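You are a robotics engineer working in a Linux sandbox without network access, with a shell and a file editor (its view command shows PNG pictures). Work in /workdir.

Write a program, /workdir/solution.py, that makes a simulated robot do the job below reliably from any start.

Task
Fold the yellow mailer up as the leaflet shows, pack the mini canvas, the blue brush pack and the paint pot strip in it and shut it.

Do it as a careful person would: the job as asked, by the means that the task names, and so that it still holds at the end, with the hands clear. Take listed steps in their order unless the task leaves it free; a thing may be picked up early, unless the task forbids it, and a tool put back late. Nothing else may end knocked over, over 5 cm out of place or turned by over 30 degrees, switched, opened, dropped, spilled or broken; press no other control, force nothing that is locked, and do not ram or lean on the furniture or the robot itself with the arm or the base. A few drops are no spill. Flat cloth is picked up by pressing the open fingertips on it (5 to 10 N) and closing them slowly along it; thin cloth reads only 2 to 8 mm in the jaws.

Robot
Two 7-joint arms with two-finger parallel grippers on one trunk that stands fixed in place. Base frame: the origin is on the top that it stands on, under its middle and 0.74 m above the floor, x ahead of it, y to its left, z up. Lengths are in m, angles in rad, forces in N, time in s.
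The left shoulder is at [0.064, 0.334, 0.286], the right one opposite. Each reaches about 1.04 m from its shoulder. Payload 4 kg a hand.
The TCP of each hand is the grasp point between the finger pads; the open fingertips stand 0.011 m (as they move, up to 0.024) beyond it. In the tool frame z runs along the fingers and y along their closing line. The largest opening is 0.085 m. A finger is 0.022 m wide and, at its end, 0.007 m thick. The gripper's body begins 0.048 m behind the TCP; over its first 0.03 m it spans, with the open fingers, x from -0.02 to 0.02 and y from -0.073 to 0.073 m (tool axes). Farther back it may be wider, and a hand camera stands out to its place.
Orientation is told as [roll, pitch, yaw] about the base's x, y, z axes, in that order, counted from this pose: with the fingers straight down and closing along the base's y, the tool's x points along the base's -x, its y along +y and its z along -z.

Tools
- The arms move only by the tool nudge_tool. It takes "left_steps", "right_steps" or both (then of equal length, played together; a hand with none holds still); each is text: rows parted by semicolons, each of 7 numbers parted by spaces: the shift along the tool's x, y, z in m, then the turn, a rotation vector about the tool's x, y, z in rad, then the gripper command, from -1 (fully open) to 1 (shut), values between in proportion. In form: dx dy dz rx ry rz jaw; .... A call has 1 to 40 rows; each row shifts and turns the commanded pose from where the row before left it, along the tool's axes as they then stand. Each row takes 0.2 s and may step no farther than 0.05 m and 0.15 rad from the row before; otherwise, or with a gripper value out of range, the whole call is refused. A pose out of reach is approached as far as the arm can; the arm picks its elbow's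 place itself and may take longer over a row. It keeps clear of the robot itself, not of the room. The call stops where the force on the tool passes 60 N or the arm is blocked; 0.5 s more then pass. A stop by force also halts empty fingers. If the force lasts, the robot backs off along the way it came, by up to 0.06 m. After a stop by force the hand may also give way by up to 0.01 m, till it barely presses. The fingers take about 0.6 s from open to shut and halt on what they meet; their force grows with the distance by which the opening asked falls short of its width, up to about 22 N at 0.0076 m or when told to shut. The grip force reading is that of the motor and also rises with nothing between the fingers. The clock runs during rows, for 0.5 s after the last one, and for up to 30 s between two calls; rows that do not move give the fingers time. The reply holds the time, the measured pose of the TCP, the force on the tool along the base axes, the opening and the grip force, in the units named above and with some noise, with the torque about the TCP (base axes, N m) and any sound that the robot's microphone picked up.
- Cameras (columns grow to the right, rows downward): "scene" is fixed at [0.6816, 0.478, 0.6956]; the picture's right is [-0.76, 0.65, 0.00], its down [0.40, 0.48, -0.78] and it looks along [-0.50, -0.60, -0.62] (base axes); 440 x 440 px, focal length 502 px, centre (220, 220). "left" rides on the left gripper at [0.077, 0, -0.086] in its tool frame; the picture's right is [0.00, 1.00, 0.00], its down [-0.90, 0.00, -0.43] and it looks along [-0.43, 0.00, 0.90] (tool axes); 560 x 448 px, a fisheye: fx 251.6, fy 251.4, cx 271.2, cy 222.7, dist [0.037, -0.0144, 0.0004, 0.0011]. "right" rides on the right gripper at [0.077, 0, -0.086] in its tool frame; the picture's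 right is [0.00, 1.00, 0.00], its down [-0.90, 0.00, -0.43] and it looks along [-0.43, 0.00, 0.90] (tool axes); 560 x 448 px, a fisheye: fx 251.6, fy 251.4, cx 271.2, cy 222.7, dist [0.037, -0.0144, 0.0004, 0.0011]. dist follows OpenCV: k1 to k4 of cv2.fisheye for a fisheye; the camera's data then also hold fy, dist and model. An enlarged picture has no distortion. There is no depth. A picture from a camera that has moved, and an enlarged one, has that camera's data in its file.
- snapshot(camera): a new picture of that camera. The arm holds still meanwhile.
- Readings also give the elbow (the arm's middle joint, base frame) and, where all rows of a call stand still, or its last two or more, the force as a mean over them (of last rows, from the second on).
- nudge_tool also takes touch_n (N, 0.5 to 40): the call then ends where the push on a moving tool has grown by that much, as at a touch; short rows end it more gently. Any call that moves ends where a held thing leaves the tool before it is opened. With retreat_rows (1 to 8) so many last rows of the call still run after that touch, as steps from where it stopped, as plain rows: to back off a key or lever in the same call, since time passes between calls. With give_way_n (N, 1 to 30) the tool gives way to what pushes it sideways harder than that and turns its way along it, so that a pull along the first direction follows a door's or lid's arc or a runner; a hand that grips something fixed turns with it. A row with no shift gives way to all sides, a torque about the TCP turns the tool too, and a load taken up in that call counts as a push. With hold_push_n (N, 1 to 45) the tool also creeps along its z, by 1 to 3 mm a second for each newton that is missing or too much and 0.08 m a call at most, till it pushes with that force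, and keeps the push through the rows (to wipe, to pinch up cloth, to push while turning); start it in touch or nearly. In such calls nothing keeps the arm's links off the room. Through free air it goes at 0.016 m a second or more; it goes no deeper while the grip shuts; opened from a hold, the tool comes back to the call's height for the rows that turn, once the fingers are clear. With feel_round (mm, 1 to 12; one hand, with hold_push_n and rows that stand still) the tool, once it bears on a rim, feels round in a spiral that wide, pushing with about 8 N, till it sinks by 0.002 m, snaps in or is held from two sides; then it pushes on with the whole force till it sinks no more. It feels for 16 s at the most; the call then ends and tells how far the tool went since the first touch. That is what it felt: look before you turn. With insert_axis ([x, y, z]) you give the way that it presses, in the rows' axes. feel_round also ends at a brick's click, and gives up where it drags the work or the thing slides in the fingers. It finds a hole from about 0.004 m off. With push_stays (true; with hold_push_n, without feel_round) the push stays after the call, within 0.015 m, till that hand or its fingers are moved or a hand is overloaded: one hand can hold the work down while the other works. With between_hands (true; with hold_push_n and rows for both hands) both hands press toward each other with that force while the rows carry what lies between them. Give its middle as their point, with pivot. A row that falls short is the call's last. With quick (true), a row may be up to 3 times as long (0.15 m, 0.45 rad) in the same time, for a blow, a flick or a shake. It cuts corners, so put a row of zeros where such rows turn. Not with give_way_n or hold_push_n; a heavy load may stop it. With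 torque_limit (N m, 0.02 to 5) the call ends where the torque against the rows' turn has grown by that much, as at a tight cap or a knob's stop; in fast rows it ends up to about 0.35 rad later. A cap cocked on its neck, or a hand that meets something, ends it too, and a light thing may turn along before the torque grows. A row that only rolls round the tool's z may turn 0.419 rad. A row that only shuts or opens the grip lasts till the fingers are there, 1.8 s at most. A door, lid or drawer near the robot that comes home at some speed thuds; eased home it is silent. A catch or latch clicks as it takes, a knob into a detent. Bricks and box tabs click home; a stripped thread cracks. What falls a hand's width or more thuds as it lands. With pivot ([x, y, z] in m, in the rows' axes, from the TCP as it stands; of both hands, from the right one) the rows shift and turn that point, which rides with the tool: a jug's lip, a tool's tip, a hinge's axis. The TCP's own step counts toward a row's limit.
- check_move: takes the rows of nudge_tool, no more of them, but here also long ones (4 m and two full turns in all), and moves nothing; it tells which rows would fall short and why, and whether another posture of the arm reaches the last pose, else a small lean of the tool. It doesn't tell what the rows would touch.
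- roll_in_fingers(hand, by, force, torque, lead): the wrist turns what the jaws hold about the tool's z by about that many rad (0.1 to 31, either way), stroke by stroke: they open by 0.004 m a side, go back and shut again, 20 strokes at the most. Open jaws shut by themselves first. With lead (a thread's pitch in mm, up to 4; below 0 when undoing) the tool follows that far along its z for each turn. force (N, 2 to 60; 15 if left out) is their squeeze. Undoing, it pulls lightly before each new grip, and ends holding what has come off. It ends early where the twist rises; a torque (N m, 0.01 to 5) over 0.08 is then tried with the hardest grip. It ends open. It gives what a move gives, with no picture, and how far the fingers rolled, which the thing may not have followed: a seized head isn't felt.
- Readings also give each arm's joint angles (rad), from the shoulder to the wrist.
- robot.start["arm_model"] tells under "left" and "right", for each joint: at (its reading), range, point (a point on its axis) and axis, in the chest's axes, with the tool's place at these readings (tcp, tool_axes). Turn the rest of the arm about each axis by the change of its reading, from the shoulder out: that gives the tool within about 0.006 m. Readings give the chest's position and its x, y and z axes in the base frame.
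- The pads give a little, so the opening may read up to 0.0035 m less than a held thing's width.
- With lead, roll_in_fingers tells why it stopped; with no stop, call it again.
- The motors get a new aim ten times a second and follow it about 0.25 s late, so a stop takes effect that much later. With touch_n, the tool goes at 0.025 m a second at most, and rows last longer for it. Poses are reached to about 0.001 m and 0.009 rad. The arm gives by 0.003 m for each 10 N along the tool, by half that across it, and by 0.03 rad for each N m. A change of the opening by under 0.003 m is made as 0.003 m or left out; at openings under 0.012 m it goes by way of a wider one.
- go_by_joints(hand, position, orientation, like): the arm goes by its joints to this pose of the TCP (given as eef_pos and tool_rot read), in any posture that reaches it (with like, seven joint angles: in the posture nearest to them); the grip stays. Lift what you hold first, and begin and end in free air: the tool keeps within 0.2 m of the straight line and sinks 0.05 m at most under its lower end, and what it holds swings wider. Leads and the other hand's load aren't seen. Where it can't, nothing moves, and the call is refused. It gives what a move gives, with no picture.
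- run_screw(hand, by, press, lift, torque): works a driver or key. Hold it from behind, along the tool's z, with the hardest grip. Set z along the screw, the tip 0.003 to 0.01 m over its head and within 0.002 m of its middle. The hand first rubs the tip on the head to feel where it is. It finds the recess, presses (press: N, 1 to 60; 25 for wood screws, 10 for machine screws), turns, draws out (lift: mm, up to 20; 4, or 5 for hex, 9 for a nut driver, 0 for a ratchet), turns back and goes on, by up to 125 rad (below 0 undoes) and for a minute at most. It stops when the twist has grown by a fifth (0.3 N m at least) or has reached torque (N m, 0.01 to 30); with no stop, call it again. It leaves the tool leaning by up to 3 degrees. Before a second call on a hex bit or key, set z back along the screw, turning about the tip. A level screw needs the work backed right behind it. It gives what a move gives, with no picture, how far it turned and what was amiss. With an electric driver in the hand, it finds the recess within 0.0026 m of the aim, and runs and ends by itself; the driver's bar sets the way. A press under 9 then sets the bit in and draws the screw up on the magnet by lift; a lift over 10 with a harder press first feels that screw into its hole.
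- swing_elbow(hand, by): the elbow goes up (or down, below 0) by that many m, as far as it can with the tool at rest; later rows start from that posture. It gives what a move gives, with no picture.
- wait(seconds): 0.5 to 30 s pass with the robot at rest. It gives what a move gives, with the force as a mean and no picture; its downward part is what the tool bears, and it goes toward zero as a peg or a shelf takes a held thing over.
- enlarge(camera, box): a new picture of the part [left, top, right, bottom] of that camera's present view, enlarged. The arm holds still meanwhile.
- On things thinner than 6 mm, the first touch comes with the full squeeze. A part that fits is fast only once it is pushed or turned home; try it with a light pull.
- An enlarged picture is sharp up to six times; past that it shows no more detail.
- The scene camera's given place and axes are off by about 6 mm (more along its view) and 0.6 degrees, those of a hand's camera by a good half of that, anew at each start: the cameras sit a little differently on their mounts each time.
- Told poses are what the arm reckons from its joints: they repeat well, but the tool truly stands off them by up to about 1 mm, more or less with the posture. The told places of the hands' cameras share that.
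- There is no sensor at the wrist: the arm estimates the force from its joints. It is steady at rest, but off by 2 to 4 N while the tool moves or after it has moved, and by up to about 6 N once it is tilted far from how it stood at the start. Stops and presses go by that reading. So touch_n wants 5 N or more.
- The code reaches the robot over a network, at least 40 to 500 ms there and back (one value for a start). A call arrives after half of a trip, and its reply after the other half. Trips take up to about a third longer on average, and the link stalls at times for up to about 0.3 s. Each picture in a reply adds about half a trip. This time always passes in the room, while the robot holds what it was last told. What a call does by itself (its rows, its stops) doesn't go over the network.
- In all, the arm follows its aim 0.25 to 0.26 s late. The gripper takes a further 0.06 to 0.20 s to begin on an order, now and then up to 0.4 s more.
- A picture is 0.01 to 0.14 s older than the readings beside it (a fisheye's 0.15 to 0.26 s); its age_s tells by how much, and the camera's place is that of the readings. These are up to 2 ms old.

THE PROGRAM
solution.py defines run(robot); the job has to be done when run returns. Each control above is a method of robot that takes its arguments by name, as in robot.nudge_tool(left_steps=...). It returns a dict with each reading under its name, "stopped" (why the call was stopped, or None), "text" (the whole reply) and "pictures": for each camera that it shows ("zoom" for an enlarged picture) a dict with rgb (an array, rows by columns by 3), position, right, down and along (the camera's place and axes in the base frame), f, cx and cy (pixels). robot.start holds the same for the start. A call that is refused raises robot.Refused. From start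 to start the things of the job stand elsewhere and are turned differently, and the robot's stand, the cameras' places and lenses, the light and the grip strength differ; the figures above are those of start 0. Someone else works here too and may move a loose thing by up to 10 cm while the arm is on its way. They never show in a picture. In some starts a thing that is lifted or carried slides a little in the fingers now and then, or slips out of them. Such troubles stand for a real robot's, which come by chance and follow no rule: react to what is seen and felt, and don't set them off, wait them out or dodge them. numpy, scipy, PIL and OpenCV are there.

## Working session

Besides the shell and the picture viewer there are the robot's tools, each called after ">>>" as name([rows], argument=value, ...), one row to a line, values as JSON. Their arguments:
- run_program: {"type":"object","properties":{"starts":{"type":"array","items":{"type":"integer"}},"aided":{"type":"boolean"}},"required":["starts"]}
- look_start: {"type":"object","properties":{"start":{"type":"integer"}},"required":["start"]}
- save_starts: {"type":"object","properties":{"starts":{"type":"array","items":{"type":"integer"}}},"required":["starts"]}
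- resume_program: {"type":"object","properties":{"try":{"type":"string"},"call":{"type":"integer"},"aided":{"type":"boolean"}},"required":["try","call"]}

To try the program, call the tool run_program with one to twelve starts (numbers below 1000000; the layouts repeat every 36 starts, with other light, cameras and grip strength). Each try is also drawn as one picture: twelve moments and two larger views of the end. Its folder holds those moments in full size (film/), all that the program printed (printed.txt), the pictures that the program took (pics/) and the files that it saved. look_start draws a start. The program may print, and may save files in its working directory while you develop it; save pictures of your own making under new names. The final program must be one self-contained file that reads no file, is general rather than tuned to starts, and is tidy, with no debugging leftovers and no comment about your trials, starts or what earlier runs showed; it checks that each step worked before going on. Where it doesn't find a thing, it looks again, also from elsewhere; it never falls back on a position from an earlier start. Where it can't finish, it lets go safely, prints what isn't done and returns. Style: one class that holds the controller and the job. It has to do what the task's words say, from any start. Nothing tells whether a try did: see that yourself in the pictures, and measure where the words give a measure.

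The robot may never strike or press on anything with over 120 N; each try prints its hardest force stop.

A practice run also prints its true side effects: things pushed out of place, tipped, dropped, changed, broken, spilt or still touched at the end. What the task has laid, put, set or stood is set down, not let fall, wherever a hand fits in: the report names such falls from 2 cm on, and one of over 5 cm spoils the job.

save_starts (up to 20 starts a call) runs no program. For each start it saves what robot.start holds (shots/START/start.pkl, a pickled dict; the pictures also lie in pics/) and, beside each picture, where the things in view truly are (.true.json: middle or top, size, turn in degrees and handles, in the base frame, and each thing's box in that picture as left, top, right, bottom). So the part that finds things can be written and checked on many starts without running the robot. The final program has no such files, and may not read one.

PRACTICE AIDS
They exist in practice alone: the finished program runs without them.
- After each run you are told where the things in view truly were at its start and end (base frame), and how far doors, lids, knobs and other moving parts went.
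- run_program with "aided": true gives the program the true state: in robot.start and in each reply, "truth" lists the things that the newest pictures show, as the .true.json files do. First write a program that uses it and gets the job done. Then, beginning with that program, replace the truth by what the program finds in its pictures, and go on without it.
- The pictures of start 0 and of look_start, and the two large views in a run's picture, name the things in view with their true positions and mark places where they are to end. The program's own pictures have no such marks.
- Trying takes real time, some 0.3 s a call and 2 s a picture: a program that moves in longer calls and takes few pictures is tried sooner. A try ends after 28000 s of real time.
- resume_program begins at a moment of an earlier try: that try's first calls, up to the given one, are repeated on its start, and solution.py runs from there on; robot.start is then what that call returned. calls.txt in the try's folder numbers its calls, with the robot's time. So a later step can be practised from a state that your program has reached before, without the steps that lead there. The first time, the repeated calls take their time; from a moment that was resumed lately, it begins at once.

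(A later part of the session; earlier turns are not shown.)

>>> run_program(starts=[450,451,452,453,454,455,456,457,458,459,460,461])

```text
start 450: the program ran to its end; ended at 1205 s after 537 calls; force stops 0; side effects: none; picture: runs/083_start450/film.png
truly, at the start (base frame, m): yellow mailer middle [0.214, -0.145, 0.002], turned 100.0 degrees; mini canvas middle [0.014, 0.2, 0.008], turned -51.0 degrees; yellow mailer inside top [0.21, -0.145, 0.003], turned 100.0 degrees; blue brush pack middle [0.266, -0.554, 0.008], turned 155.0 degrees; paint pot strip middle [0.281, 0.181, 0.009], turned 167.0 degrees; yellow mailer front wall middle [0.314, -0.127, 0.002], turned to 0.0 degrees (shut 90.0, open 0.0); yellow mailer right front ear middle [0.291, -0.001, 0.002], turned to -0.0 degrees (shut 90.0, open 0.0); yellow mailer left inner wall middle [0.252, -0.363, 0.002], turned to 0.0 degrees (shut 90.0, open 0.0); yellow mailer left front ear middle [0.335, -0.255, 0.002], turned to -0.0 degrees (shut 90.0, open 0.0); yellow mailer left wall top middle [0.245, -0.324, 0.002], turned to 0.0 degrees (shut 90.0, open 0.0); yellow mailer left outer wall middle [0.238, -0.283, 0.002], turned to -0.0 degrees (shut 90.0, open 0.0)
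truly, at the end (base frame, m): yellow mailer right wall top middle [0.293, -0.139, 0.077], turned to 88.0 degrees (shut 90.0, open 0.0); yellow mailer left wall top middle [0.291, -0.34, 0.077], turned to 87.6 degrees (shut 90.0, open 0.0); yellow mailer right outer wall middle [0.293, -0.136, 0.039], turned to 89.7 degrees (shut 90.0, open 0.0); yellow mailer right inner wall middle [0.293, -0.143, 0.04], turned to 91.4 degrees (shut 90.0, open 0.0); yellow mailer left outer wall middle [0.291, -0.343, 0.039], turned to 89.6 degrees (shut 90.0, open 0.0); yellow mailer right lid wing middle [0.292, -0.152, 0.046], turned to 99.4 degrees (shut 90.0, open 0.0); yellow mailer left inner wall middle [0.291, -0.336, 0.04], turned to 91.9 degrees (shut 90.0, open 0.0); yellow mailer left lid wing middle [0.29, -0.327, 0.046], turned to 99.8 degrees (shut 90.0, open 0.0); yellow mailer lid middle [0.292, -0.239, 0.074], turned to 91.2 degrees (shut 90.0, open 0.0); yellow mailer front wall middle [0.356, -0.24, 0.039], turned to 89.4 degrees (shut 90.0, open 0.0); yellow mailer back wall middle [0.229, -0.239, 0.039], turned to 90.9 degrees (shut 90.0, open 0.0)
truly, parts that move: yellow mailer front wall turns from 90 (shut) to 0 (open) degrees: 0 at the start, 0 to 145.9 on the way, 89.4 at the end; yellow mailer right front ear turns from 90 (shut) to 0 (open) degrees: -0 at the start, -25.8 to 156.5 on the way, 89.8 at the end; yellow mailer left inner wall turns from 90 (shut) to 0 (open) degrees: 0 at the start, 0 to 123.5 on the way, 91.9 at the end; yellow mailer left front ear turns from 90 (shut) to 0 (open) degrees: -0 at the start, -25.8 to 155.9 on the way, 89.6 at the end; yellow mailer left wall top turns from 90 (shut) to 0 (open) degrees: 0 at the start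, 0 to 89.6 on the way, 87.6 at the end; yellow mailer left outer wall turns from 90 (shut) to 0 (open) degrees: -0 at the start, -0 to 90.4 on the way, 89.6 at the end; yellow mailer left back ear turns from 90 (shut) to 0 (open) degrees: 0 at the start, 0 to 165 on the way, 89.6 at the end; yellow mailer right inner wall turns from 90 (shut) to 0 (open) degrees: 0 at the start, 0 to 124.3 on the way, 91.4 at the end

start 451: the program ran to its end; ended at 1104 s after 511 calls; force stops 0; side effects: none; picture: runs/083_start451/film.png
truly, at the start (base frame, m): yellow mailer middle [0.353, -0.167, 0.002], turned 97.0 degrees; mini canvas middle [0.088, 0.072, 0.008], turned -94.0 degrees; yellow mailer inside top [0.349, -0.168, 0.003], turned 97.0 degrees; blue brush pack middle [0.246, -0.636, 0.008], turned -137.0 degrees; paint pot strip middle [0.355, 0.215, 0.009], turned 149.0 degrees; yellow mailer right front ear middle [0.437, -0.027, 0.002], turned to -0.0 degrees (shut 90.0, open 0.0); yellow mailer front wall middle [0.454, -0.155, 0.002], turned to 0.0 degrees (shut 90.0, open 0.0); yellow mailer left inner wall middle [0.38, -0.388, 0.002], turned to 0.0 degrees (shut 90.0, open 0.0); yellow mailer right outer wall middle [0.336, -0.027, 0.002], turned to -0.0 degrees (shut 90.0, open 0.0); yellow mailer right wall top middle [0.331, 0.013, 0.002], turned to 0.0 degrees (shut 90.0, open 0.0); yellow mailer left wall top middle [0.375, -0.348, 0.002], turned to 0.0 degrees (shut 90.0, open 0.0); yellow mailer right inner wall middle [0.327, 0.053, 0.002], turned to 0.0 degrees (shut 90.0, open 0.0); yellow mailer left outer wall middle [0.37, -0.307, 0.002], turned to -0.0 degrees (shut 90.0, open 0.0); yellow mailer left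 front ear middle [0.468, -0.283, 0.002], turned to -0.0 degrees (shut 90.0, open 0.0); yellow mailer left back ear middle [0.269, -0.307, 0.002], turned to 0.0 degrees (shut 90.0, open 0.0); yellow mailer right back ear middle [0.238, -0.051, 0.002], turned to 0.0 degrees (shut 90.0, open 0.0)
truly, at the end (base frame, m): yellow mailer right wall top middle [0.299, -0.142, 0.077], turned to 89.5 degrees (shut 90.0, open 0.0); yellow mailer left wall top middle [0.298, -0.342, 0.077], turned to 88.6 degrees (shut 90.0, open 0.0); yellow mailer left front ear middle [0.333, -0.342, 0.038], turned to 89.6 degrees (shut 90.0, open 0.0); yellow mailer right outer wall middle [0.299, -0.138, 0.039], turned to 89.6 degrees (shut 90.0, open 0.0); yellow mailer left outer wall middle [0.298, -0.345, 0.039], turned to 89.6 degrees (shut 90.0, open 0.0); yellow mailer right lid wing middle [0.298, -0.153, 0.046], turned to 97.1 degrees (shut 90.0, open 0.0); yellow mailer right inner wall middle [0.299, -0.146, 0.04], turned to 90.0 degrees (shut 90.0, open 0.0); yellow mailer left inner wall middle [0.298, -0.338, 0.04], turned to 90.8 degrees (shut 90.0, open 0.0); yellow mailer left lid wing middle [0.297, -0.329, 0.046], turned to 99.1 degrees (shut 90.0, open 0.0); yellow mailer lid middle [0.298, -0.242, 0.074], turned to 91.1 degrees (shut 90.0, open 0.0); yellow mailer front wall middle [0.363, -0.242, 0.039], turned to 89.3 degrees (shut 90.0, open 0.0); yellow mailer tuck flap middle [0.36, -0.242, 0.038], turned to 88.6 degrees (shut 90.0, open 0.0); leaflet middle [0.017, -0.617, 0.133], turned 94.0 degrees; yellow mailer back wall middle [0.235, -0.242, 0.039], turned to 91.0 degrees (shut 90.0, open 0.0)
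truly, parts that move: yellow mailer right front ear turns from 90 (shut) to 0 (open) degrees: -0 at the start, -25.8 to 155.7 on the way, 89.7 at the end; yellow mailer front wall turns from 90 (shut) to 0 (open) degrees: 0 at the start, 0 to 145.9 on the way, 89.3 at the end; yellow mailer left inner wall turns from 90 (shut) to 0 (open) degrees: 0 at the start, 0 to 123.1 on the way, 90.8 at the end; yellow mailer right outer wall turns from 90 (shut) to 0 (open) degrees: -0 at the start, -0 to 90.5 on the way, 89.6 at the end; yellow mailer right wall top turns from 90 (shut) to 0 (open) degrees: 0 at the start, 0 to 91 on the way, 89.5 at the end; yellow mailer left wall top turns from 90 (shut) to 0 (open) degrees: 0 at the start, 0 to 90.5 on the way, 88.6 at the end; yellow mailer right inner wall turns from 90 (shut) to 0 (open) degrees: 0 at the start, 0 to 125 on the way, 90 at the end; yellow mailer left outer wall turns from 90 (shut) to 0 (open) degrees: -0 at the start, -0 to 90.4 on the way, 89.6 at the end

start 452: the program ran to its end; ended at 1058 s after 534 calls; force stops 0; side effects: none; picture: runs/083_start452/film.png
truly, at the start (base frame, m): yellow mailer middle [0.211, -0.254, 0.002], turned 107.0 degrees; mini canvas middle [0.254, 0.013, 0.008], turned 117.0 degrees; yellow mailer inside top [0.207, -0.255, 0.003], turned 107.0 degrees; blue brush pack middle [0.214, -0.649, 0.008], turned 41.0 degrees; paint pot strip middle [0.298, 0.125, 0.009], turned 19.0 degrees; yellow mailer left inner wall middle [0.275, -0.466, 0.002], turned to 0.0 degrees (shut 90.0, open 0.0); yellow mailer left wall top middle [0.263, -0.428, 0.002], turned to 0.0 degrees (shut 90.0, open 0.0); yellow mailer left front ear middle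 [0.344, -0.348, 0.002], turned to -0.0 degrees (shut 90.0, open 0.0); yellow mailer right front ear middle [0.269, -0.101, 0.002], turned to -0.0 degrees (shut 90.0, open 0.0); yellow mailer left outer wall middle [0.251, -0.389, 0.002], turned to -0.0 degrees (shut 90.0, open 0.0); yellow mailer front wall middle [0.308, -0.225, 0.002], turned to 0.0 degrees (shut 90.0, open 0.0); yellow mailer right outer wall middle [0.17, -0.119, 0.002], turned to -0.0 degrees (shut 90.0, open 0.0); yellow mailer right wall top middle [0.158, -0.08, 0.002], turned to 0.0 degrees (shut 90.0, open 0.0); yellow mailer right inner wall middle [0.146, -0.041, 0.002], turned to 0.0 degrees (shut 90.0, open 0.0); yellow mailer left back ear middle [0.152, -0.406, 0.002], turned to 0.0 degrees (shut 90.0, open 0.0)
truly, at the end (base frame, m): yellow mailer right wall top middle [0.297, -0.14, 0.077], turned to 86.8 degrees (shut 90.0, open 0.0); yellow mailer left wall top middle [0.295, -0.34, 0.077], turned to 88.9 degrees (shut 90.0, open 0.0); yellow mailer left outer wall middle [0.295, -0.344, 0.039], turned to 89.6 degrees (shut 90.0, open 0.0); yellow mailer right outer wall middle [0.298, -0.137, 0.039], turned to 89.7 degrees (shut 90.0, open 0.0); yellow mailer right lid wing middle [0.296, -0.151, 0.046], turned to 96.6 degrees (shut 90.0, open 0.0); yellow mailer right inner wall middle [0.297, -0.144, 0.04], turned to 92.6 degrees (shut 90.0, open 0.0); yellow mailer left lid wing middle [0.294, -0.328, 0.046], turned to 97.3 degrees (shut 90.0, open 0.0); yellow mailer left inner wall middle [0.295, -0.336, 0.04], turned to 90.6 degrees (shut 90.0, open 0.0); yellow mailer lid middle [0.296, -0.24, 0.074], turned to 91.2 degrees (shut 90.0, open 0.0); yellow mailer front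 wall middle [0.36, -0.241, 0.039], turned to 89.4 degrees (shut 90.0, open 0.0); yellow mailer back wall middle [0.233, -0.239, 0.039], turned to 91.0 degrees (shut 90.0, open 0.0)
truly, parts that move: yellow mailer left inner wall turns from 90 (shut) to 0 (open) degrees: 0 at the start, 0 to 123.3 on the way, 90.6 at the end; yellow mailer left wall top turns from 90 (shut) to 0 (open) degrees: 0 at the start, 0 to 90.9 on the way, 88.9 at the end; yellow mailer left front ear turns from 90 (shut) to 0 (open) degrees: -0 at the start, -25.3 to 156.3 on the way, 89.6 at the end; yellow mailer right front ear turns from 90 (shut) to 0 (open) degrees: -0 at the start, -25.3 to 156.1 on the way, 89.7 at the end; yellow mailer left outer wall turns from 90 (shut) to 0 (open) degrees: -0 at the start, -0 to 90.4 on the way, 89.6 at the end; yellow mailer front wall turns from 90 (shut) to 0 (open) degrees: 0 at the start, 0 to 145.7 on the way, 89.4 at the end; yellow mailer right outer wall turns from 90 (shut) to 0 (open) degrees: -0 at the start, -0 to 90.4 on the way, 89.7 at the end; yellow mailer right wall top turns from 90 (shut) to 0 (open) degrees: 0 at the start, -0.1 to 88.6 on the way, 86.8 at the end

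start 453: the program ran to its end; ended at 1443 s after 702 calls; force stops 0; side effects: none; picture: runs/083_start453/film.png
truly, at the start (base frame, m): yellow mailer middle [0.143, 0.145, 0.002], turned -83.0 degrees; mini canvas middle [0.242, -0.201, 0.008], turned -85.0 degrees; yellow mailer inside top [0.147, 0.145, 0.003], turned -83.0 degrees; blue brush pack middle [0.037, 0.636, 0.008], turned 31.0 degrees; paint pot strip middle [0.027, -0.145, 0.009], turned 134.0 degrees; leaflet middle [0.411, 0.619, 0.133], turned -100.0 degrees; yellow mailer right lid wing middle [0.358, 0.049, 0.002], turned to 0.0 degrees (shut 90.0, open 0.0); yellow mailer lid middle [0.343, 0.169, 0.002], turned to -0.0 degrees (shut 90.0, open 0.0); yellow mailer right back ear middle [0.258, 0.029, 0.002], turned to 0.0 degrees (shut 90.0, open 0.0); yellow mailer tuck flap middle [0.439, 0.18, 0.002], turned to -0.0 degrees (shut 90.0, open 0.0); yellow mailer back wall middle [0.244, 0.157, 0.002], turned to -0.0 degrees (shut 90.0, open 0.0); yellow mailer left lid wing middle [0.329, 0.288, 0.002], turned to 0.0 degrees (shut 90.0, open 0.0); yellow mailer right outer wall middle [0.16, 0.005, 0.002], turned to -0.0 degrees (shut 90.0, open 0.0); yellow mailer right wall top middle [0.165, -0.036, 0.002], turned to 0.0 degrees (shut 90.0, open 0.0); yellow mailer left back ear middle [0.228, 0.285, 0.002], turned to 0.0 degrees (shut 90.0, open 0.0); yellow mailer right inner wall middle [0.17, -0.076, 0.002], turned to 0.0 degrees (shut 90.0, open 0.0)
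truly, at the end (base frame, m): leaflet middle [0.413, -0.72, 0.133], turned -90.0 degrees; yellow mailer right wall top middle [0.297, -0.141, 0.077], turned to 88.7 degrees (shut 90.0, open 0.0); yellow mailer left wall top middle [0.294, -0.342, 0.077], turned to 88.6 degrees (shut 90.0, open 0.0); yellow mailer right outer wall middle [0.297, -0.138, 0.039], turned to 89.6 degrees (shut 90.0, open 0.0); yellow mailer left outer wall middle [0.294, -0.345, 0.039], turned to 89.6 degrees (shut 90.0, open 0.0); yellow mailer right lid wing middle [0.295, -0.153, 0.046], turned to 97.0 degrees (shut 90.0, open 0.0); yellow mailer right inner wall middle [0.297, -0.145, 0.04], turned to 90.7 degrees (shut 90.0, open 0.0); yellow mailer left inner wall middle [0.294, -0.338, 0.04], turned to 90.8 degrees (shut 90.0, open 0.0); yellow mailer left lid wing middle [0.293, -0.329, 0.046], turned to 98.2 degrees (shut 90.0, open 0.0); yellow mailer lid middle [0.295, -0.241, 0.074], turned to 91.2 degrees (shut 90.0, open 0.0); yellow mailer front wall middle [0.36, -0.242, 0.039], turned to 89.4 degrees (shut 90.0, open 0.0); yellow mailer tuck flap middle [0.357, -0.242, 0.038], turned to 88.5 degrees (shut 90.0, open 0.0); canvas ledge middle [0.094, -0.635, 0.011], turned 180.0 degrees; yellow mailer back wall middle [0.232, -0.241, 0.039], turned to 90.9 degrees (shut 90.0, open 0.0)
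truly, parts that move: yellow mailer right lid wing turns from 90 (shut) to 0 (open) degrees: 0 at the start, 0 to 172 on the way, 97 at the end; yellow mailer lid turns from 90 (shut) to 0 (open) degrees: -0 at the start, -54.7 to 91.2 on the way, 91.2 at the end; yellow mailer right back ear turns from 90 (shut) to 0 (open) degrees: 0 at the start, 0 to 164.9 on the way, 89.6 at the end; yellow mailer tuck flap turns from 90 (shut) to 0 (open) degrees: -0 at the start, -0.2 to 111.6 on the way, 88.5 at the end; yellow mailer back wall turns from 90 (shut) to 0 (open) degrees: -0 at the start, -0.3 to 90.9 on the way, 90.9 at the end; yellow mailer left lid wing turns from 90 (shut) to 0 (open) degrees: 0 at the start, 0 to 167.8 on the way, 98.2 at the end; yellow mailer right outer wall turns from 90 (shut) to 0 (open) degrees: -0 at the start, -0.1 to 90.4 on the way, 89.6 at the end; yellow mailer right wall top turns from 90 (shut) to 0 (open) degrees: 0 at the start, 0 to 90.5 on the way, 88.7 at the end

start 454: the program ran to its end; ended at 1115 s after 549 calls; force stops 0; side effects: none; picture: runs/083_start454/film.png
truly, at the start (base frame, m): yellow mailer middle [0.264, -0.244, 0.002], turned 106.0 degrees; mini canvas middle [0.351, 0.011, 0.008], turned 66.0 degrees; yellow mailer inside top [0.26, -0.245, 0.003], turned 106.0 degrees; blue brush pack middle [0.271, -0.658, 0.008], turned -1.0 degrees; paint pot strip middle [0.117, 0.09, 0.009], turned -129.0 degrees; yellow mailer left inner wall middle [0.323, -0.458, 0.002], turned to 0.0 degrees (shut 90.0, open 0.0); yellow mailer left wall top middle [0.312, -0.419, 0.002], turned to 0.0 degrees (shut 90.0, open 0.0); yellow mailer left outer wall middle [0.301, -0.379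, 0.002], turned to -0.0 degrees (shut 90.0, open 0.0); yellow mailer left front ear middle [0.395, -0.341, 0.002], turned to -0.0 degrees (shut 90.0, open 0.0); yellow mailer left back ear middle [0.202, -0.395, 0.002], turned to 0.0 degrees (shut 90.0, open 0.0); yellow mailer right front ear middle [0.326, -0.093, 0.002], turned to -0.0 degrees (shut 90.0, open 0.0); yellow mailer front wall middle [0.361, -0.216, 0.002], turned to 0.0 degrees (shut 90.0, open 0.0); yellow mailer left lid wing middle [0.102, -0.413, 0.002], turned to 0.0 degrees (shut 90.0, open 0.0)
truly, at the end (base frame, m): yellow mailer middle [0.298, -0.24, 0.002], turned 92.0 degrees; yellow mailer right wall top middle [0.295, -0.139, 0.077], turned to 87.1 degrees (shut 90.0, open 0.0); yellow mailer left wall top middle [0.3, -0.34, 0.077], turned to 88.7 degrees (shut 90.0, open 0.0); yellow mailer right outer wall middle [0.295, -0.136, 0.039], turned to 89.6 degrees (shut 90.0, open 0.0); yellow mailer left outer wall middle [0.301, -0.343, 0.039], turned to 89.6 degrees (shut 90.0, open 0.0); yellow mailer right inner wall middle [0.295, -0.143, 0.04], turned to 92.4 degrees (shut 90.0, open 0.0); yellow mailer right lid wing middle [0.294, -0.152, 0.046], turned to 98.6 degrees (shut 90.0, open 0.0); yellow mailer left lid wing middle [0.299, -0.328, 0.046], turned to 97.3 degrees (shut 90.0, open 0.0); yellow mailer left inner wall middle [0.3, -0.336, 0.04], turned to 90.8 degrees (shut 90.0, open 0.0); yellow mailer lid middle [0.297, -0.24, 0.074], turned to 91.3 degrees (shut 90.0, open 0.0); yellow mailer front wall middle [0.362, -0.238, 0.039], turned to 89.5 degrees (shut 90.0, open 0.0); yellow mailer tuck flap middle [0.359, -0.238, 0.038], turned to 88.4 degrees (shut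 90.0, open 0.0); yellow mailer back wall middle [0.234, -0.241, 0.039], turned to 90.8 degrees (shut 90.0, open 0.0)
truly, parts that move: yellow mailer left inner wall turns from 90 (shut) to 0 (open) degrees: 0 at the start, 0 to 122.1 on the way, 90.8 at the end; yellow mailer left wall top turns from 90 (shut) to 0 (open) degrees: 0 at the start, 0 to 90.8 on the way, 88.7 at the end; yellow mailer left outer wall turns from 90 (shut) to 0 (open) degrees: -0 at the start, -0 to 90.4 on the way, 89.6 at the end; yellow mailer left front ear turns from 90 (shut) to 0 (open) degrees: -0 at the start, -25.2 to 155.8 on the way, 89.6 at the end; yellow mailer left back ear turns from 90 (shut) to 0 (open) degrees: 0 at the start, 0 to 164.7 on the way, 89.6 at the end; yellow mailer right front ear turns from 90 (shut) to 0 (open) degrees: -0 at the start, -25.2 to 154.1 on the way, 89.6 at the end; yellow mailer front wall turns from 90 (shut) to 0 (open) degrees: 0 at the start, 0 to 145.7 on the way, 89.5 at the end; yellow mailer left lid wing turns from 90 (shut) to 0 (open) degrees: 0 at the start, 0 to 168.8 on the way, 97.3 at the end

start 455: the program ran to its end; ended at 1020 s after 527 calls; force stops 0; side effects: none; picture: runs/083_start455/film.png
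truly, at the start (base frame, m): yellow mailer middle [0.194, -0.174, 0.002], turned 79.0 degrees; mini canvas middle [0.354, 0.122, 0.008], turned -86.0 degrees; yellow mailer inside top [0.19, -0.173, 0.003], turned 79.0 degrees; blue brush pack middle [0.311, -0.56, 0.008], turned -169.0 degrees; paint pot strip middle [0.393, 0.258, 0.009], turned 90.0 degrees; yellow mailer left front ear middle [0.268, -0.32, 0.002], turned to -0.0 degrees (shut 90.0, open 0.0); yellow mailer left inner wall middle [0.152, -0.392, 0.002], turned to 0.0 degrees (shut 90.0, open 0.0); yellow mailer right front ear middle [0.317, -0.067, 0.002], turned to -0.0 degrees (shut 90.0, open 0.0); yellow mailer left wall top middle [0.159, -0.352, 0.002], turned to 0.0 degrees (shut 90.0, open 0.0); yellow mailer front wall middle [0.293, -0.193, 0.002], turned to 0.0 degrees (shut 90.0, open 0.0); yellow mailer left outer wall middle [0.167, -0.312, 0.002], turned to -0.0 degrees (shut 90.0, open 0.0); yellow mailer right inner wall middle [0.236, 0.044, 0.002], turned to 0.0 degrees (shut 90.0, open 0.0); yellow mailer right wall top middle [0.229, 0.005, 0.002], turned to 0.0 degrees (shut 90.0, open 0.0); yellow mailer right outer wall middle [0.221, -0.036, 0.002], turned to -0.0 degrees (shut 90.0, open 0.0)
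truly, at the end (base frame, m): yellow mailer right wall top middle [0.299, -0.14, 0.077], turned to 87.5 degrees (shut 90.0, open 0.0); yellow mailer left wall top middle [0.297, -0.34, 0.077], turned to 88.6 degrees (shut 90.0, open 0.0); yellow mailer right outer wall middle [0.299, -0.136, 0.039], turned to 89.7 degrees (shut 90.0, open 0.0); yellow mailer left outer wall middle [0.297, -0.344, 0.039], turned to 89.6 degrees (shut 90.0, open 0.0); yellow mailer right inner wall middle [0.299, -0.144, 0.04], turned to 91.9 degrees (shut 90.0, open 0.0); yellow mailer right lid wing middle [0.297, -0.152, 0.046], turned to 97.5 degrees (shut 90.0, open 0.0); yellow mailer left inner wall middle [0.297, -0.336, 0.04], turned to 90.8 degrees (shut 90.0, open 0.0); yellow mailer left lid wing middle [0.296, -0.328, 0.046], turned to 97.7 degrees (shut 90.0, open 0.0); yellow mailer lid middle [0.297, -0.24, 0.074], turned to 91.4 degrees (shut 90.0, open 0.0); yellow mailer front wall middle [0.362, -0.241, 0.039], turned to 89.6 degrees (shut 90.0, open 0.0); yellow mailer tuck flap middle [0.359, -0.241, 0.038], turned to 88.3 degrees (shut 90.0, open 0.0); yellow mailer back wall middle [0.235, -0.239, 0.039], turned to 90.7 degrees (shut 90.0, open 0.0); leaflet middle [0.0, -0.617, 0.133], turned 94.0 degrees
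truly, parts that move: yellow mailer left front ear turns from 90 (shut) to 0 (open) degrees: -0 at the start, -27.9 to 156.9 on the way, 89.6 at the end; yellow mailer left inner wall turns from 90 (shut) to 0 (open) degrees: 0 at the start, 0 to 123.6 on the way, 90.8 at the end; yellow mailer right front ear turns from 90 (shut) to 0 (open) degrees: -0 at the start, -27.9 to 156.5 on the way, 89.7 at the end; yellow mailer left wall top turns from 90 (shut) to 0 (open) degrees: 0 at the start, 0 to 90.4 on the way, 88.6 at the end; yellow mailer front wall turns from 90 (shut) to 0 (open) degrees: 0 at the start, 0 to 146.9 on the way, 89.6 at the end; yellow mailer left outer wall turns from 90 (shut) to 0 (open) degrees: -0 at the start, -0 to 90.4 on the way, 89.6 at the end; yellow mailer right inner wall turns from 90 (shut) to 0 (open) degrees: 0 at the start, 0 to 126.3 on the way, 91.9 at the end; yellow mailer right wall top turns from 90 (shut) to 0 (open) degrees: 0 at the start, 0 to 89.2 on the way, 87.5 at the end

start 456: the program ran to its end; ended at 959 s after 533 calls; force stops 0; side effects: none; picture: runs/083_start456/film.png
truly, at the start (base frame, m): yellow mailer middle [0.192, -0.088, 0.002], turned 67.0 degrees; mini canvas middle [-0.003, 0.204, 0.008], turned -159.0 degrees; yellow mailer inside top [0.188, -0.086, 0.003], turned 67.0 degrees; blue brush pack middle [0.301, -0.429, 0.008], turned -155.0 degrees; paint pot strip middle [0.248, 0.214, 0.009], turned 128.0 degrees; yellow mailer right front ear middle [0.335, -0.008, 0.002], turned to -0.0 degrees (shut 90.0, open 0.0); yellow mailer left front ear middle [0.234, -0.246, 0.002], turned to -0.0 degrees (shut 90.0, open 0.0); yellow mailer front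 wall middle [0.285, -0.127, 0.002], turned to 0.0 degrees (shut 90.0, open 0.0); yellow mailer right inner wall middle [0.279, 0.117, 0.002], turned to 0.0 degrees (shut 90.0, open 0.0); yellow mailer right wall top middle [0.263, 0.08, 0.002], turned to 0.0 degrees (shut 90.0, open 0.0); yellow mailer right outer wall middle [0.247, 0.042, 0.002], turned to -0.0 degrees (shut 90.0, open 0.0)
truly, at the end (base frame, m): yellow mailer right wall top middle [0.293, -0.139, 0.077], turned to 87.5 degrees (shut 90.0, open 0.0); yellow mailer left wall top middle [0.295, -0.34, 0.077], turned to 88.2 degrees (shut 90.0, open 0.0); yellow mailer left front ear middle [0.33, -0.34, 0.038], turned to 89.6 degrees (shut 90.0, open 0.0); yellow mailer right outer wall middle [0.293, -0.136, 0.039], turned to 89.7 degrees (shut 90.0, open 0.0); yellow mailer left outer wall middle [0.295, -0.343, 0.039], turned to 89.6 degrees (shut 90.0, open 0.0); yellow mailer right lid wing middle [0.292, -0.151, 0.046], turned to 96.9 degrees (shut 90.0, open 0.0); yellow mailer right inner wall middle [0.294, -0.143, 0.04], turned to 92.0 degrees (shut 90.0, open 0.0); yellow mailer left lid wing middle [0.294, -0.328, 0.046], turned to 96.4 degrees (shut 90.0, open 0.0); yellow mailer left inner wall middle [0.295, -0.336, 0.04], turned to 91.2 degrees (shut 90.0, open 0.0); yellow mailer lid middle [0.294, -0.24, 0.074], turned to 91.2 degrees (shut 90.0, open 0.0); yellow mailer front wall middle [0.359, -0.239, 0.039], turned to 89.4 degrees (shut 90.0, open 0.0); yellow mailer tuck flap middle [0.356, -0.239, 0.038], turned to 88.5 degrees (shut 90.0, open 0.0); yellow mailer back wall middle [0.231, -0.24, 0.039], turned to 90.9 degrees (shut 90.0, open 0.0)
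truly, parts that move: yellow mailer right front ear turns from 90 (shut) to 0 (open) degrees: -0 at the start, -27.2 to 155.9 on the way, 89.7 at the end; yellow mailer left front ear turns from 90 (shut) to 0 (open) degrees: -0 at the start, -27.2 to 155.9 on the way, 89.6 at the end; yellow mailer front wall turns from 90 (shut) to 0 (open) degrees: 0 at the start, 0 to 146.4 on the way, 89.4 at the end; yellow mailer right inner wall turns from 90 (shut) to 0 (open) degrees: 0 at the start, 0 to 123.5 on the way, 92 at the end; yellow mailer right wall top turns from 90 (shut) to 0 (open) degrees: 0 at the start, 0 to 89 on the way, 87.5 at the end; yellow mailer right outer wall turns from 90 (shut) to 0 (open) degrees: -0 at the start, -0 to 90.4 on the way, 89.7 at the end; yellow mailer right back ear turns from 90 (shut) to 0 (open) degrees: 0 at the start, 0 to 163.8 on the way, 89.6 at the end; yellow mailer right lid wing turns from 90 (shut) to 0 (open) degrees: 0 at the start, 0 to 169.1 on the way, 96.9 at the end

start 457: the program ran to its end; ended at 1028 s after 529 calls; force stops 0; side effects: none; picture: runs/083_start457/film.png
truly, at the start (base frame, m): yellow mailer middle [0.285, -0.259, 0.002], turned 93.0 degrees; mini canvas middle [0.157, 0.208, 0.008], turned 128.0 degrees; yellow mailer inside top [0.281, -0.259, 0.003], turned 93.0 degrees; blue brush pack middle [0.159, -0.722, 0.008], turned -36.0 degrees; paint pot strip middle [0.128, 0.024, 0.009], turned 48.0 degrees; yellow mailer left front ear middle [0.392, -0.382, 0.002], turned to -0.0 degrees (shut 90.0, open 0.0); yellow mailer left inner wall middle [0.297, -0.48, 0.002], turned to 0.0 degrees (shut 90.0, open 0.0); yellow mailer left wall top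 middle [0.294, -0.44, 0.002], turned to 0.0 degrees (shut 90.0, open 0.0); yellow mailer right front ear middle [0.378, -0.124, 0.002], turned to -0.0 degrees (shut 90.0, open 0.0); yellow mailer left outer wall middle [0.292, -0.399, 0.002], turned to -0.0 degrees (shut 90.0, open 0.0); yellow mailer right wall top middle [0.275, -0.077, 0.002], turned to 0.0 degrees (shut 90.0, open 0.0); yellow mailer right outer wall middle [0.277, -0.118, 0.002], turned to -0.0 degrees (shut 90.0, open 0.0); yellow mailer right inner wall middle [0.273, -0.037, 0.002], turned to 0.0 degrees (shut 90.0, open 0.0); yellow mailer front wall middle [0.386, -0.253, 0.002], turned to 0.0 degrees (shut 90.0, open 0.0); yellow mailer left back ear middle [0.192, -0.393, 0.002], turned to 0.0 degrees (shut 90.0, open 0.0); yellow mailer right back ear middle [0.178, -0.135, 0.002], turned to 0.0 degrees (shut 90.0, open 0.0)
truly, at the end (base frame, m): yellow mailer right wall top middle [0.296, -0.139, 0.077], turned to 88.2 degrees (shut 90.0, open 0.0); yellow mailer left wall top middle [0.29, -0.34, 0.077], turned to 89.1 degrees (shut 90.0, open 0.0); yellow mailer right outer wall middle [0.296, -0.136, 0.039], turned to 89.6 degrees (shut 90.0, open 0.0); yellow mailer left outer wall middle [0.29, -0.343, 0.039], turned to 89.6 degrees (shut 90.0, open 0.0); yellow mailer right lid wing middle [0.294, -0.151, 0.046], turned to 96.5 degrees (shut 90.0, open 0.0); yellow mailer right inner wall middle [0.296, -0.143, 0.04], turned to 91.2 degrees (shut 90.0, open 0.0); yellow mailer left lid wing middle [0.289, -0.328, 0.046], turned to 97.4 degrees (shut 90.0, open 0.0); yellow mailer left inner wall middle [0.29, -0.336, 0.04], turned to 90.4 degrees (shut 90.0, open 0.0); yellow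 mailer lid middle [0.293, -0.239, 0.074], turned to 91.2 degrees (shut 90.0, open 0.0); yellow mailer front wall middle [0.357, -0.241, 0.039], turned to 89.4 degrees (shut 90.0, open 0.0); yellow mailer tuck flap middle [0.354, -0.241, 0.038], turned to 88.5 degrees (shut 90.0, open 0.0); yellow mailer back wall middle [0.23, -0.238, 0.039], turned to 91.0 degrees (shut 90.0, open 0.0)
truly, parts that move: yellow mailer left front ear turns from 90 (shut) to 0 (open) degrees: -0 at the start, -26.8 to 156.5 on the way, 89.6 at the end; yellow mailer left inner wall turns from 90 (shut) to 0 (open) degrees: 0 at the start, 0 to 122.7 on the way, 90.4 at the end; yellow mailer left wall top turns from 90 (shut) to 0 (open) degrees: 0 at the start, 0 to 90.9 on the way, 89.1 at the end; yellow mailer right front ear turns from 90 (shut) to 0 (open) degrees: -0 at the start, -26.8 to 154.9 on the way, 89.6 at the end; yellow mailer left outer wall turns from 90 (shut) to 0 (open) degrees: -0 at the start, -0 to 90.4 on the way, 89.6 at the end; yellow mailer right wall top turns from 90 (shut) to 0 (open) degrees: 0 at the start, 0 to 89.9 on the way, 88.2 at the end; yellow mailer right outer wall turns from 90 (shut) to 0 (open) degrees: -0 at the start, -0 to 90.4 on the way, 89.6 at the end; yellow mailer right inner wall turns from 90 (shut) to 0 (open) degrees: 0 at the start, 0 to 123.7 on the way, 91.2 at the end

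start 458: the program ran to its end; ended at 1069 s after 571 calls; force stops 0; side effects: none; picture: runs/083_start458/film.png
truly, at the start (base frame, m): yellow mailer middle [0.278, -0.069, 0.002], turned 122.0 degrees; mini canvas middle [0.043, 0.182, 0.008], turned -39.0 degrees; yellow mailer inside top [0.275, -0.071, 0.003], turned 122.0 degrees; blue brush pack middle [0.33, -0.426, 0.008], turned 91.0 degrees; paint pot strip middle [0.354, 0.302, 0.009], turned -9.0 degrees; yellow mailer left wall top middle [0.375, -0.223, 0.002], turned to 0.0 degrees (shut 90.0, open 0.0); yellow mailer left inner wall middle [0.396, -0.258, 0.002], turned to 0.0 degrees (shut 90.0, open 0.0); yellow mailer left outer wall middle [0.353, -0.189, 0.002], turned to -0.0 degrees (shut 90.0, open 0.0); yellow mailer left front ear middle [0.432, -0.125, 0.002], turned to -0.0 degrees (shut 90.0, open 0.0); yellow mailer left back ear middle [0.262, -0.232, 0.002], turned to 0.0 degrees (shut 90.0, open 0.0); yellow mailer right front ear middle [0.295, 0.093, 0.002], turned to -0.0 degrees (shut 90.0, open 0.0); yellow mailer front wall middle [0.364, -0.016, 0.002], turned to 0.0 degrees (shut 90.0, open 0.0); yellow mailer back wall middle [0.192, -0.123, 0.002], turned to -0.0 degrees (shut 90.0, open 0.0); yellow mailer left lid wing middle [0.171, -0.278, 0.002], turned to 0.0 degrees (shut 90.0, open 0.0); yellow mailer right outer wall middle [0.203, 0.05, 0.002], turned to -0.0 degrees (shut 90.0, open 0.0); yellow mailer right wall top middle [0.182, 0.085, 0.002], turned to 0.0 degrees (shut 90.0, open 0.0)
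truly, at the end (base frame, m): yellow mailer middle [0.297, -0.242, 0.002], turned 89.0 degrees; yellow mailer right wall top middle [0.298, -0.142, 0.077], turned to 85.0 degrees (shut 90.0, open 0.0); yellow mailer left wall top middle [0.295, -0.342, 0.077], turned to 87.7 degrees (shut 90.0, open 0.0); yellow mailer left front ear middle [0.331, -0.343, 0.038], turned to 89.6 degrees (shut 90.0, open 0.0); yellow mailer right outer wall middle [0.298, -0.139, 0.039], turned to 89.7 degrees (shut 90.0, open 0.0); yellow mailer left outer wall middle [0.295, -0.346, 0.039], turned to 89.6 degrees (shut 90.0, open 0.0); yellow mailer right inner wall middle [0.298, -0.146, 0.04], turned to 94.4 degrees (shut 90.0, open 0.0); yellow mailer right lid wing middle [0.297, -0.154, 0.046], turned to 97.5 degrees (shut 90.0, open 0.0); yellow mailer left inner wall middle [0.296, -0.338, 0.04], turned to 91.8 degrees (shut 90.0, open 0.0); yellow mailer left lid wing middle [0.294, -0.33, 0.046], turned to 97.7 degrees (shut 90.0, open 0.0); yellow mailer lid middle [0.296, -0.242, 0.074], turned to 91.3 degrees (shut 90.0, open 0.0); yellow mailer front wall middle [0.361, -0.243, 0.039], turned to 89.5 degrees (shut 90.0, open 0.0); yellow mailer tuck flap middle [0.358, -0.243, 0.038], turned to 88.4 degrees (shut 90.0, open 0.0); yellow mailer back wall middle [0.233, -0.241, 0.039], turned to 90.8 degrees (shut 90.0, open 0.0)
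truly, parts that move: yellow mailer left wall top turns from 90 (shut) to 0 (open) degrees: 0 at the start, 0 to 89.2 on the way, 87.7 at the end; yellow mailer left inner wall turns from 90 (shut) to 0 (open) degrees: 0 at the start, 0 to 123.8 on the way, 91.8 at the end; yellow mailer left outer wall turns from 90 (shut) to 0 (open) degrees: -0 at the start, -0 to 90.4 on the way, 89.6 at the end; yellow mailer left front ear turns from 90 (shut) to 0 (open) degrees: -0 at the start, -24 to 156 on the way, 89.6 at the end; yellow mailer left back ear turns from 90 (shut) to 0 (open) degrees: 0 at the start, 0 to 165.1 on the way, 89.6 at the end; yellow mailer right front ear turns from 90 (shut) to 0 (open) degrees: -0 at the start, -24 to 156 on the way, 89.7 at the end; yellow mailer front wall turns from 90 (shut) to 0 (open) degrees: 0 at the start, 0 to 145.3 on the way, 89.5 at the end; yellow mailer back wall turns from 90 (shut) to 0 (open) degrees: -0 at the start, -0 to 90.8 on the way, 90.8 at the end

start 459: the program ran to its end; ended at 1196 s after 632 calls; force stops 0; side effects: none; picture: runs/083_start459/film.png
truly, at the start (base frame, m): yellow mailer middle [0.209, 0.12, 0.002], turned 95.0 degrees; yellow mailer inside top [0.205, 0.119, 0.003], turned 95.0 degrees; blue brush pack middle [0.292, -0.261, 0.008], turned 76.0 degrees; paint pot strip middle [0.359, 0.361, 0.009], turned 23.0 degrees; yellow mailer left front ear middle [0.32, 0.0, 0.002], turned to -0.0 degrees (shut 90.0, open 0.0); yellow mailer front wall middle [0.309, 0.129, 0.002], turned to 0.0 degrees (shut 90.0, open 0.0); yellow mailer left outer wall middle [0.221, -0.021, 0.002], turned to -0.0 degrees (shut 90.0, open 0.0); yellow mailer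 left wall top middle [0.225, -0.061, 0.002], turned to 0.0 degrees (shut 90.0, open 0.0); yellow mailer left inner wall middle [0.229, -0.101, 0.002], turned to 0.0 degrees (shut 90.0, open 0.0); yellow mailer left back ear middle [0.12, -0.018, 0.002], turned to 0.0 degrees (shut 90.0, open 0.0); yellow mailer right front ear middle [0.297, 0.257, 0.002], turned to -0.0 degrees (shut 90.0, open 0.0); yellow mailer back wall middle [0.107, 0.111, 0.002], turned to -0.0 degrees (shut 90.0, open 0.0); yellow mailer right outer wall middle [0.196, 0.26, 0.002], turned to -0.0 degrees (shut 90.0, open 0.0); yellow mailer right wall top middle [0.192, 0.301, 0.002], turned to 0.0 degrees (shut 90.0, open 0.0); yellow mailer left lid wing middle [0.019, -0.018, 0.002], turned to 0.0 degrees (shut 90.0, open 0.0); yellow mailer right back ear middle [0.097, 0.239, 0.002], turned to 0.0 degrees (shut 90.0, open 0.0)
truly, at the end (base frame, m): yellow mailer right wall top middle [0.294, -0.142, 0.077], turned to 89.1 degrees (shut 90.0, open 0.0); yellow mailer left wall top middle [0.293, -0.342, 0.077], turned to 88.8 degrees (shut 90.0, open 0.0); yellow mailer left front ear middle [0.329, -0.342, 0.038], turned to 89.6 degrees (shut 90.0, open 0.0); yellow mailer right outer wall middle [0.294, -0.139, 0.039], turned to 89.6 degrees (shut 90.0, open 0.0); yellow mailer left outer wall middle [0.293, -0.346, 0.039], turned to 89.6 degrees (shut 90.0, open 0.0); yellow mailer right lid wing middle [0.293, -0.153, 0.046], turned to 96.0 degrees (shut 90.0, open 0.0); yellow mailer right inner wall middle [0.294, -0.146, 0.04], turned to 90.4 degrees (shut 90.0, open 0.0); yellow mailer left inner wall middle [0.294, -0.339, 0.04], turned to 90.7 degrees (shut 90.0, open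 0.0); yellow mailer left lid wing middle [0.292, -0.33, 0.046], turned to 98.5 degrees (shut 90.0, open 0.0); yellow mailer lid middle [0.293, -0.242, 0.074], turned to 91.3 degrees (shut 90.0, open 0.0); yellow mailer front wall middle [0.358, -0.242, 0.039], turned to 89.5 degrees (shut 90.0, open 0.0); yellow mailer tuck flap middle [0.355, -0.242, 0.038], turned to 88.4 degrees (shut 90.0, open 0.0); yellow mailer back wall middle [0.23, -0.242, 0.039], turned to 90.9 degrees (shut 90.0, open 0.0)
truly, parts that move: yellow mailer left front ear turns from 90 (shut) to 0 (open) degrees: -0 at the start, -25.2 to 156.8 on the way, 89.6 at the end; yellow mailer front wall turns from 90 (shut) to 0 (open) degrees: 0 at the start, 0 to 145.7 on the way, 89.5 at the end; yellow mailer left outer wall turns from 90 (shut) to 0 (open) degrees: -0 at the start, -0 to 90.4 on the way, 89.6 at the end; yellow mailer left wall top turns from 90 (shut) to 0 (open) degrees: 0 at the start, 0 to 90.6 on the way, 88.8 at the end; yellow mailer left inner wall turns from 90 (shut) to 0 (open) degrees: 0 at the start, 0 to 122.5 on the way, 90.7 at the end; yellow mailer left back ear turns from 90 (shut) to 0 (open) degrees: 0 at the start, 0 to 165.4 on the way, 89.6 at the end; yellow mailer right front ear turns from 90 (shut) to 0 (open) degrees: -0 at the start, -25.2 to 156.5 on the way, 89.7 at the end; yellow mailer back wall turns from 90 (shut) to 0 (open) degrees: -0 at the start, -0 to 90.9 on the way, 90.9 at the end

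start 460: the program ran to its end; ended at 973 s after 522 calls; force stops 0; side effects: none; picture: runs/083_start460/film.png
truly, at the start (base frame, m): yellow mailer middle [0.201, -0.134, 0.002], turned 112.0 degrees; mini canvas middle [0.04, 0.184, 0.008], turned -48.0 degrees; yellow mailer inside top [0.197, -0.136, 0.003], turned 112.0 degrees; blue brush pack middle [0.148, -0.562, 0.008], turned -132.0 degrees; paint pot strip middle [0.246, 0.224, 0.009], turned 78.0 degrees; yellow mailer left inner wall middle [0.283, -0.34, 0.002], turned to 0.0 degrees (shut 90.0, open 0.0); yellow mailer left wall top middle [0.268, -0.303, 0.002], turned to 0.0 degrees (shut 90.0, open 0.0); yellow mailer front wall middle [0.295, -0.097, 0.002], turned to 0.0 degrees (shut 90.0, open 0.0); yellow mailer left front ear middle [0.341, -0.217, 0.002], turned to -0.0 degrees (shut 90.0, open 0.0); yellow mailer left outer wall middle [0.253, -0.265, 0.002], turned to -0.0 degrees (shut 90.0, open 0.0)
truly, at the end (base frame, m): yellow mailer middle [0.276, -0.242, 0.002], turned 91.0 degrees; yellow mailer left wall top middle [0.279, -0.342, 0.077], turned to 87.6 degrees (shut 90.0, open 0.0); yellow mailer right wall top middle [0.274, -0.142, 0.077], turned to 88.8 degrees (shut 90.0, open 0.0); yellow mailer left front ear middle [0.314, -0.341, 0.038], turned to 89.6 degrees (shut 90.0, open 0.0); yellow mailer left outer wall middle [0.279, -0.345, 0.039], turned to 89.6 degrees (shut 90.0, open 0.0); yellow mailer right outer wall middle [0.274, -0.138, 0.039], turned to 89.6 degrees (shut 90.0, open 0.0); yellow mailer left inner wall middle [0.279, -0.338, 0.04], turned to 91.8 degrees (shut 90.0, open 0.0); yellow mailer left lid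 wing middle [0.277, -0.33, 0.046], turned to 97.0 degrees (shut 90.0, open 0.0); yellow mailer right lid wing middle [0.273, -0.154, 0.046], turned to 97.6 degrees (shut 90.0, open 0.0); yellow mailer right inner wall middle [0.274, -0.145, 0.04], turned to 90.6 degrees (shut 90.0, open 0.0); yellow mailer lid middle [0.276, -0.242, 0.074], turned to 91.2 degrees (shut 90.0, open 0.0); yellow mailer front wall middle [0.341, -0.24, 0.039], turned to 89.4 degrees (shut 90.0, open 0.0); yellow mailer tuck flap middle [0.338, -0.24, 0.038], turned to 88.5 degrees (shut 90.0, open 0.0); yellow mailer back wall middle [0.213, -0.243, 0.039], turned to 90.9 degrees (shut 90.0, open 0.0)
truly, parts that move: yellow mailer left inner wall turns from 90 (shut) to 0 (open) degrees: 0 at the start, 0 to 123.9 on the way, 91.8 at the end; yellow mailer left wall top turns from 90 (shut) to 0 (open) degrees: 0 at the start, 0 to 89.8 on the way, 87.6 at the end; yellow mailer front wall turns from 90 (shut) to 0 (open) degrees: 0 at the start, 0 to 146 on the way, 89.4 at the end; yellow mailer left front ear turns from 90 (shut) to 0 (open) degrees: -0 at the start, -26 to 156.1 on the way, 89.6 at the end; yellow mailer left outer wall turns from 90 (shut) to 0 (open) degrees: -0 at the start, -0 to 90.4 on the way, 89.6 at the end; yellow mailer left back ear turns from 90 (shut) to 0 (open) degrees: 0 at the start, 0 to 165.3 on the way, 89.6 at the end; yellow mailer right front ear turns from 90 (shut) to 0 (open) degrees: -0 at the start, -26 to 155.1 on the way, 89.7 at the end; yellow mailer right inner wall turns from 90 (shut) to 0 (open) degrees: 0 at the start, 0 to 125.2 on the way, 90.6 at the end

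start 461: the program ran to its end; ended at 1147 s after 556 calls; force stops 0; side effects: none; picture: runs/083_start461/film.png
truly, at the start (base frame, m): yellow mailer middle [0.283, -0.069, 0.002], turned 115.0 degrees; yellow mailer inside top [0.28, -0.071, 0.003], turned 115.0 degrees; blue brush pack middle [0.155, -0.568, 0.008], turned -159.0 degrees; paint pot strip middle [0.172, 0.319, 0.009], turned 88.0 degrees; yellow mailer right front ear middle [0.319, 0.09, 0.002], turned to -0.0 degrees (shut 90.0, open 0.0); yellow mailer front wall middle [0.375, -0.026, 0.002], turned to 0.0 degrees (shut 90.0, open 0.0); yellow mailer left inner wall middle [0.378, -0.27, 0.002], turned to 0.0 degrees (shut 90.0, open 0.0); yellow mailer left wall top middle [0.361, -0.234, 0.002], turned to 0.0 degrees (shut 90.0, open 0.0); yellow mailer left outer wall middle [0.344, -0.197, 0.002], turned to -0.0 degrees (shut 90.0, open 0.0); yellow mailer right outer wall middle [0.223, 0.058, 0.002], turned to -0.0 degrees (shut 90.0, open 0.0); yellow mailer left front ear middle [0.429, -0.143, 0.002], turned to -0.0 degrees (shut 90.0, open 0.0); yellow mailer right wall top middle [0.205, 0.095, 0.002], turned to 0.0 degrees (shut 90.0, open 0.0); yellow mailer right inner wall middle [0.188, 0.131, 0.002], turned to 0.0 degrees (shut 90.0, open 0.0); yellow mailer left back ear middle [0.248, -0.229, 0.002], turned to 0.0 degrees (shut 90.0, open 0.0); yellow mailer right back ear middle [0.138, 0.004, 0.002], turned to 0.0 degrees (shut 90.0, open 0.0); yellow mailer back wall middle [0.191, -0.113, 0.002], turned to -0.0 degrees (shut 90.0, open 0.0)
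truly, at the end (base frame, m): yellow mailer right wall top middle [0.291, -0.141, 0.077], turned to 88.0 degrees (shut 90.0, open 0.0); yellow mailer left wall top middle [0.293, -0.341, 0.077], turned to 88.9 degrees (shut 90.0, open 0.0); yellow mailer left front ear middle [0.328, -0.341, 0.038], turned to 89.6 degrees (shut 90.0, open 0.0); yellow mailer right outer wall middle [0.291, -0.138, 0.039], turned to 89.6 degrees (shut 90.0, open 0.0); yellow mailer left outer wall middle [0.293, -0.345, 0.039], turned to 89.6 degrees (shut 90.0, open 0.0); yellow mailer right lid wing middle [0.29, -0.153, 0.046], turned to 97.0 degrees (shut 90.0, open 0.0); yellow mailer right inner wall middle [0.291, -0.145, 0.04], turned to 91.5 degrees (shut 90.0, open 0.0); yellow mailer left lid wing middle [0.291, -0.33, 0.046], turned to 97.3 degrees (shut 90.0, open 0.0); yellow mailer left inner wall middle [0.293, -0.338, 0.04], turned to 90.5 degrees (shut 90.0, open 0.0); yellow mailer lid middle [0.291, -0.241, 0.074], turned to 91.3 degrees (shut 90.0, open 0.0); yellow mailer front wall middle [0.356, -0.241, 0.039], turned to 89.5 degrees (shut 90.0, open 0.0); yellow mailer tuck flap middle [0.353, -0.241, 0.038], turned to 88.4 degrees (shut 90.0, open 0.0); yellow mailer back wall middle [0.228, -0.242, 0.039], turned to 90.8 degrees (shut 90.0, open 0.0)
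truly, parts that move: yellow mailer right front ear turns from 90 (shut) to 0 (open) degrees: -0 at the start, -24.8 to 154.7 on the way, 89.6 at the end; yellow mailer front wall turns from 90 (shut) to 0 (open) degrees: 0 at the start, 0 to 145.6 on the way, 89.5 at the end; yellow mailer left inner wall turns from 90 (shut) to 0 (open) degrees: 0 at the start, 0 to 125.4 on the way, 90.5 at the end; yellow mailer left wall top turns from 90 (shut) to 0 (open) degrees: 0 at the start, 0 to 90.6 on the way, 88.9 at the end; yellow mailer left outer wall turns from 90 (shut) to 0 (open) degrees: -0 at the start, -0 to 90.4 on the way, 89.6 at the end; yellow mailer right outer wall turns from 90 (shut) to 0 (open) degrees: -0 at the start, -0 to 90.4 on the way, 89.6 at the end; yellow mailer left front ear turns from 90 (shut) to 0 (open) degrees: -0 at the start, -24.8 to 154.1 on the way, 89.6 at the end; yellow mailer right wall top turns from 90 (shut) to 0 (open) degrees: 0 at the start, -0.1 to 89.6 on the way, 88 at the end
```

```bash
cd /workdir; for d in runs/083_start*; do echo "$d: $(cat $d/printed.txt | head -5)"; done; ls runs/083_start450 runs/083_start450/film; ls runs/083_start450/pics | tail -5; tail -3 runs/083_start450/calls.txt | cut -c1-200; cat dev/mont.py
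```

```text
runs/083_start450: 
runs/083_start451: 
runs/083_start452: 
runs/083_start453: 
runs/083_start454: 
runs/083_start455: 
runs/083_start456: 
runs/083_start457: 
runs/083_start458: 
runs/083_start459: 
runs/083_start460: 
runs/083_start461: 
runs/083_start450:
calls.txt
film
film.png
pics
printed.txt
solution.py

runs/083_start450/film:
00_0s.png
01_45s.png
02_101s.png
03_145s.png
04_223s.png
05_312s.png
06_386s.png
07_527s.png
08_723s.png
09_898s.png
10_1057s.png
11_1205s.png
590_left.png
591_right.json
591_right.png
592_zoom.json
592_zoom.png
535 1203.5 s snapshot
536 1204.1 s snapshot
537 1204.7 s enlarge
import sys
from PIL import Image, ImageDraw
def mont(fs,out,cols=3,w=None):
    ims=[Image.open(f).convert('RGB') for f in fs]
    if w: ims=[i.resize((w,int(i.height*w/i.width)),Image.LANCZOS) for i in ims]
    W=max(i.width for i in ims);H=max(i.height for i in ims)
    M=Image.new('RGB',(W*min(cols,len(ims)),H*((len(ims)+cols-1)//cols)))
    for k,(i,f) in enumerate(zip(ims,fs)):
        ImageDraw.Draw(i).text((3,3),f.split('/')[-1],fill=(255,0,0))
        M.paste(i,((k%cols)*W,(k//cols)*H))
    M.save(out)
if __name__=='__main__':
    mont(sys.argv[3:],'/tmp/m.png',int(sys.argv[1]),int(sys.argv[2]) or None)
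```

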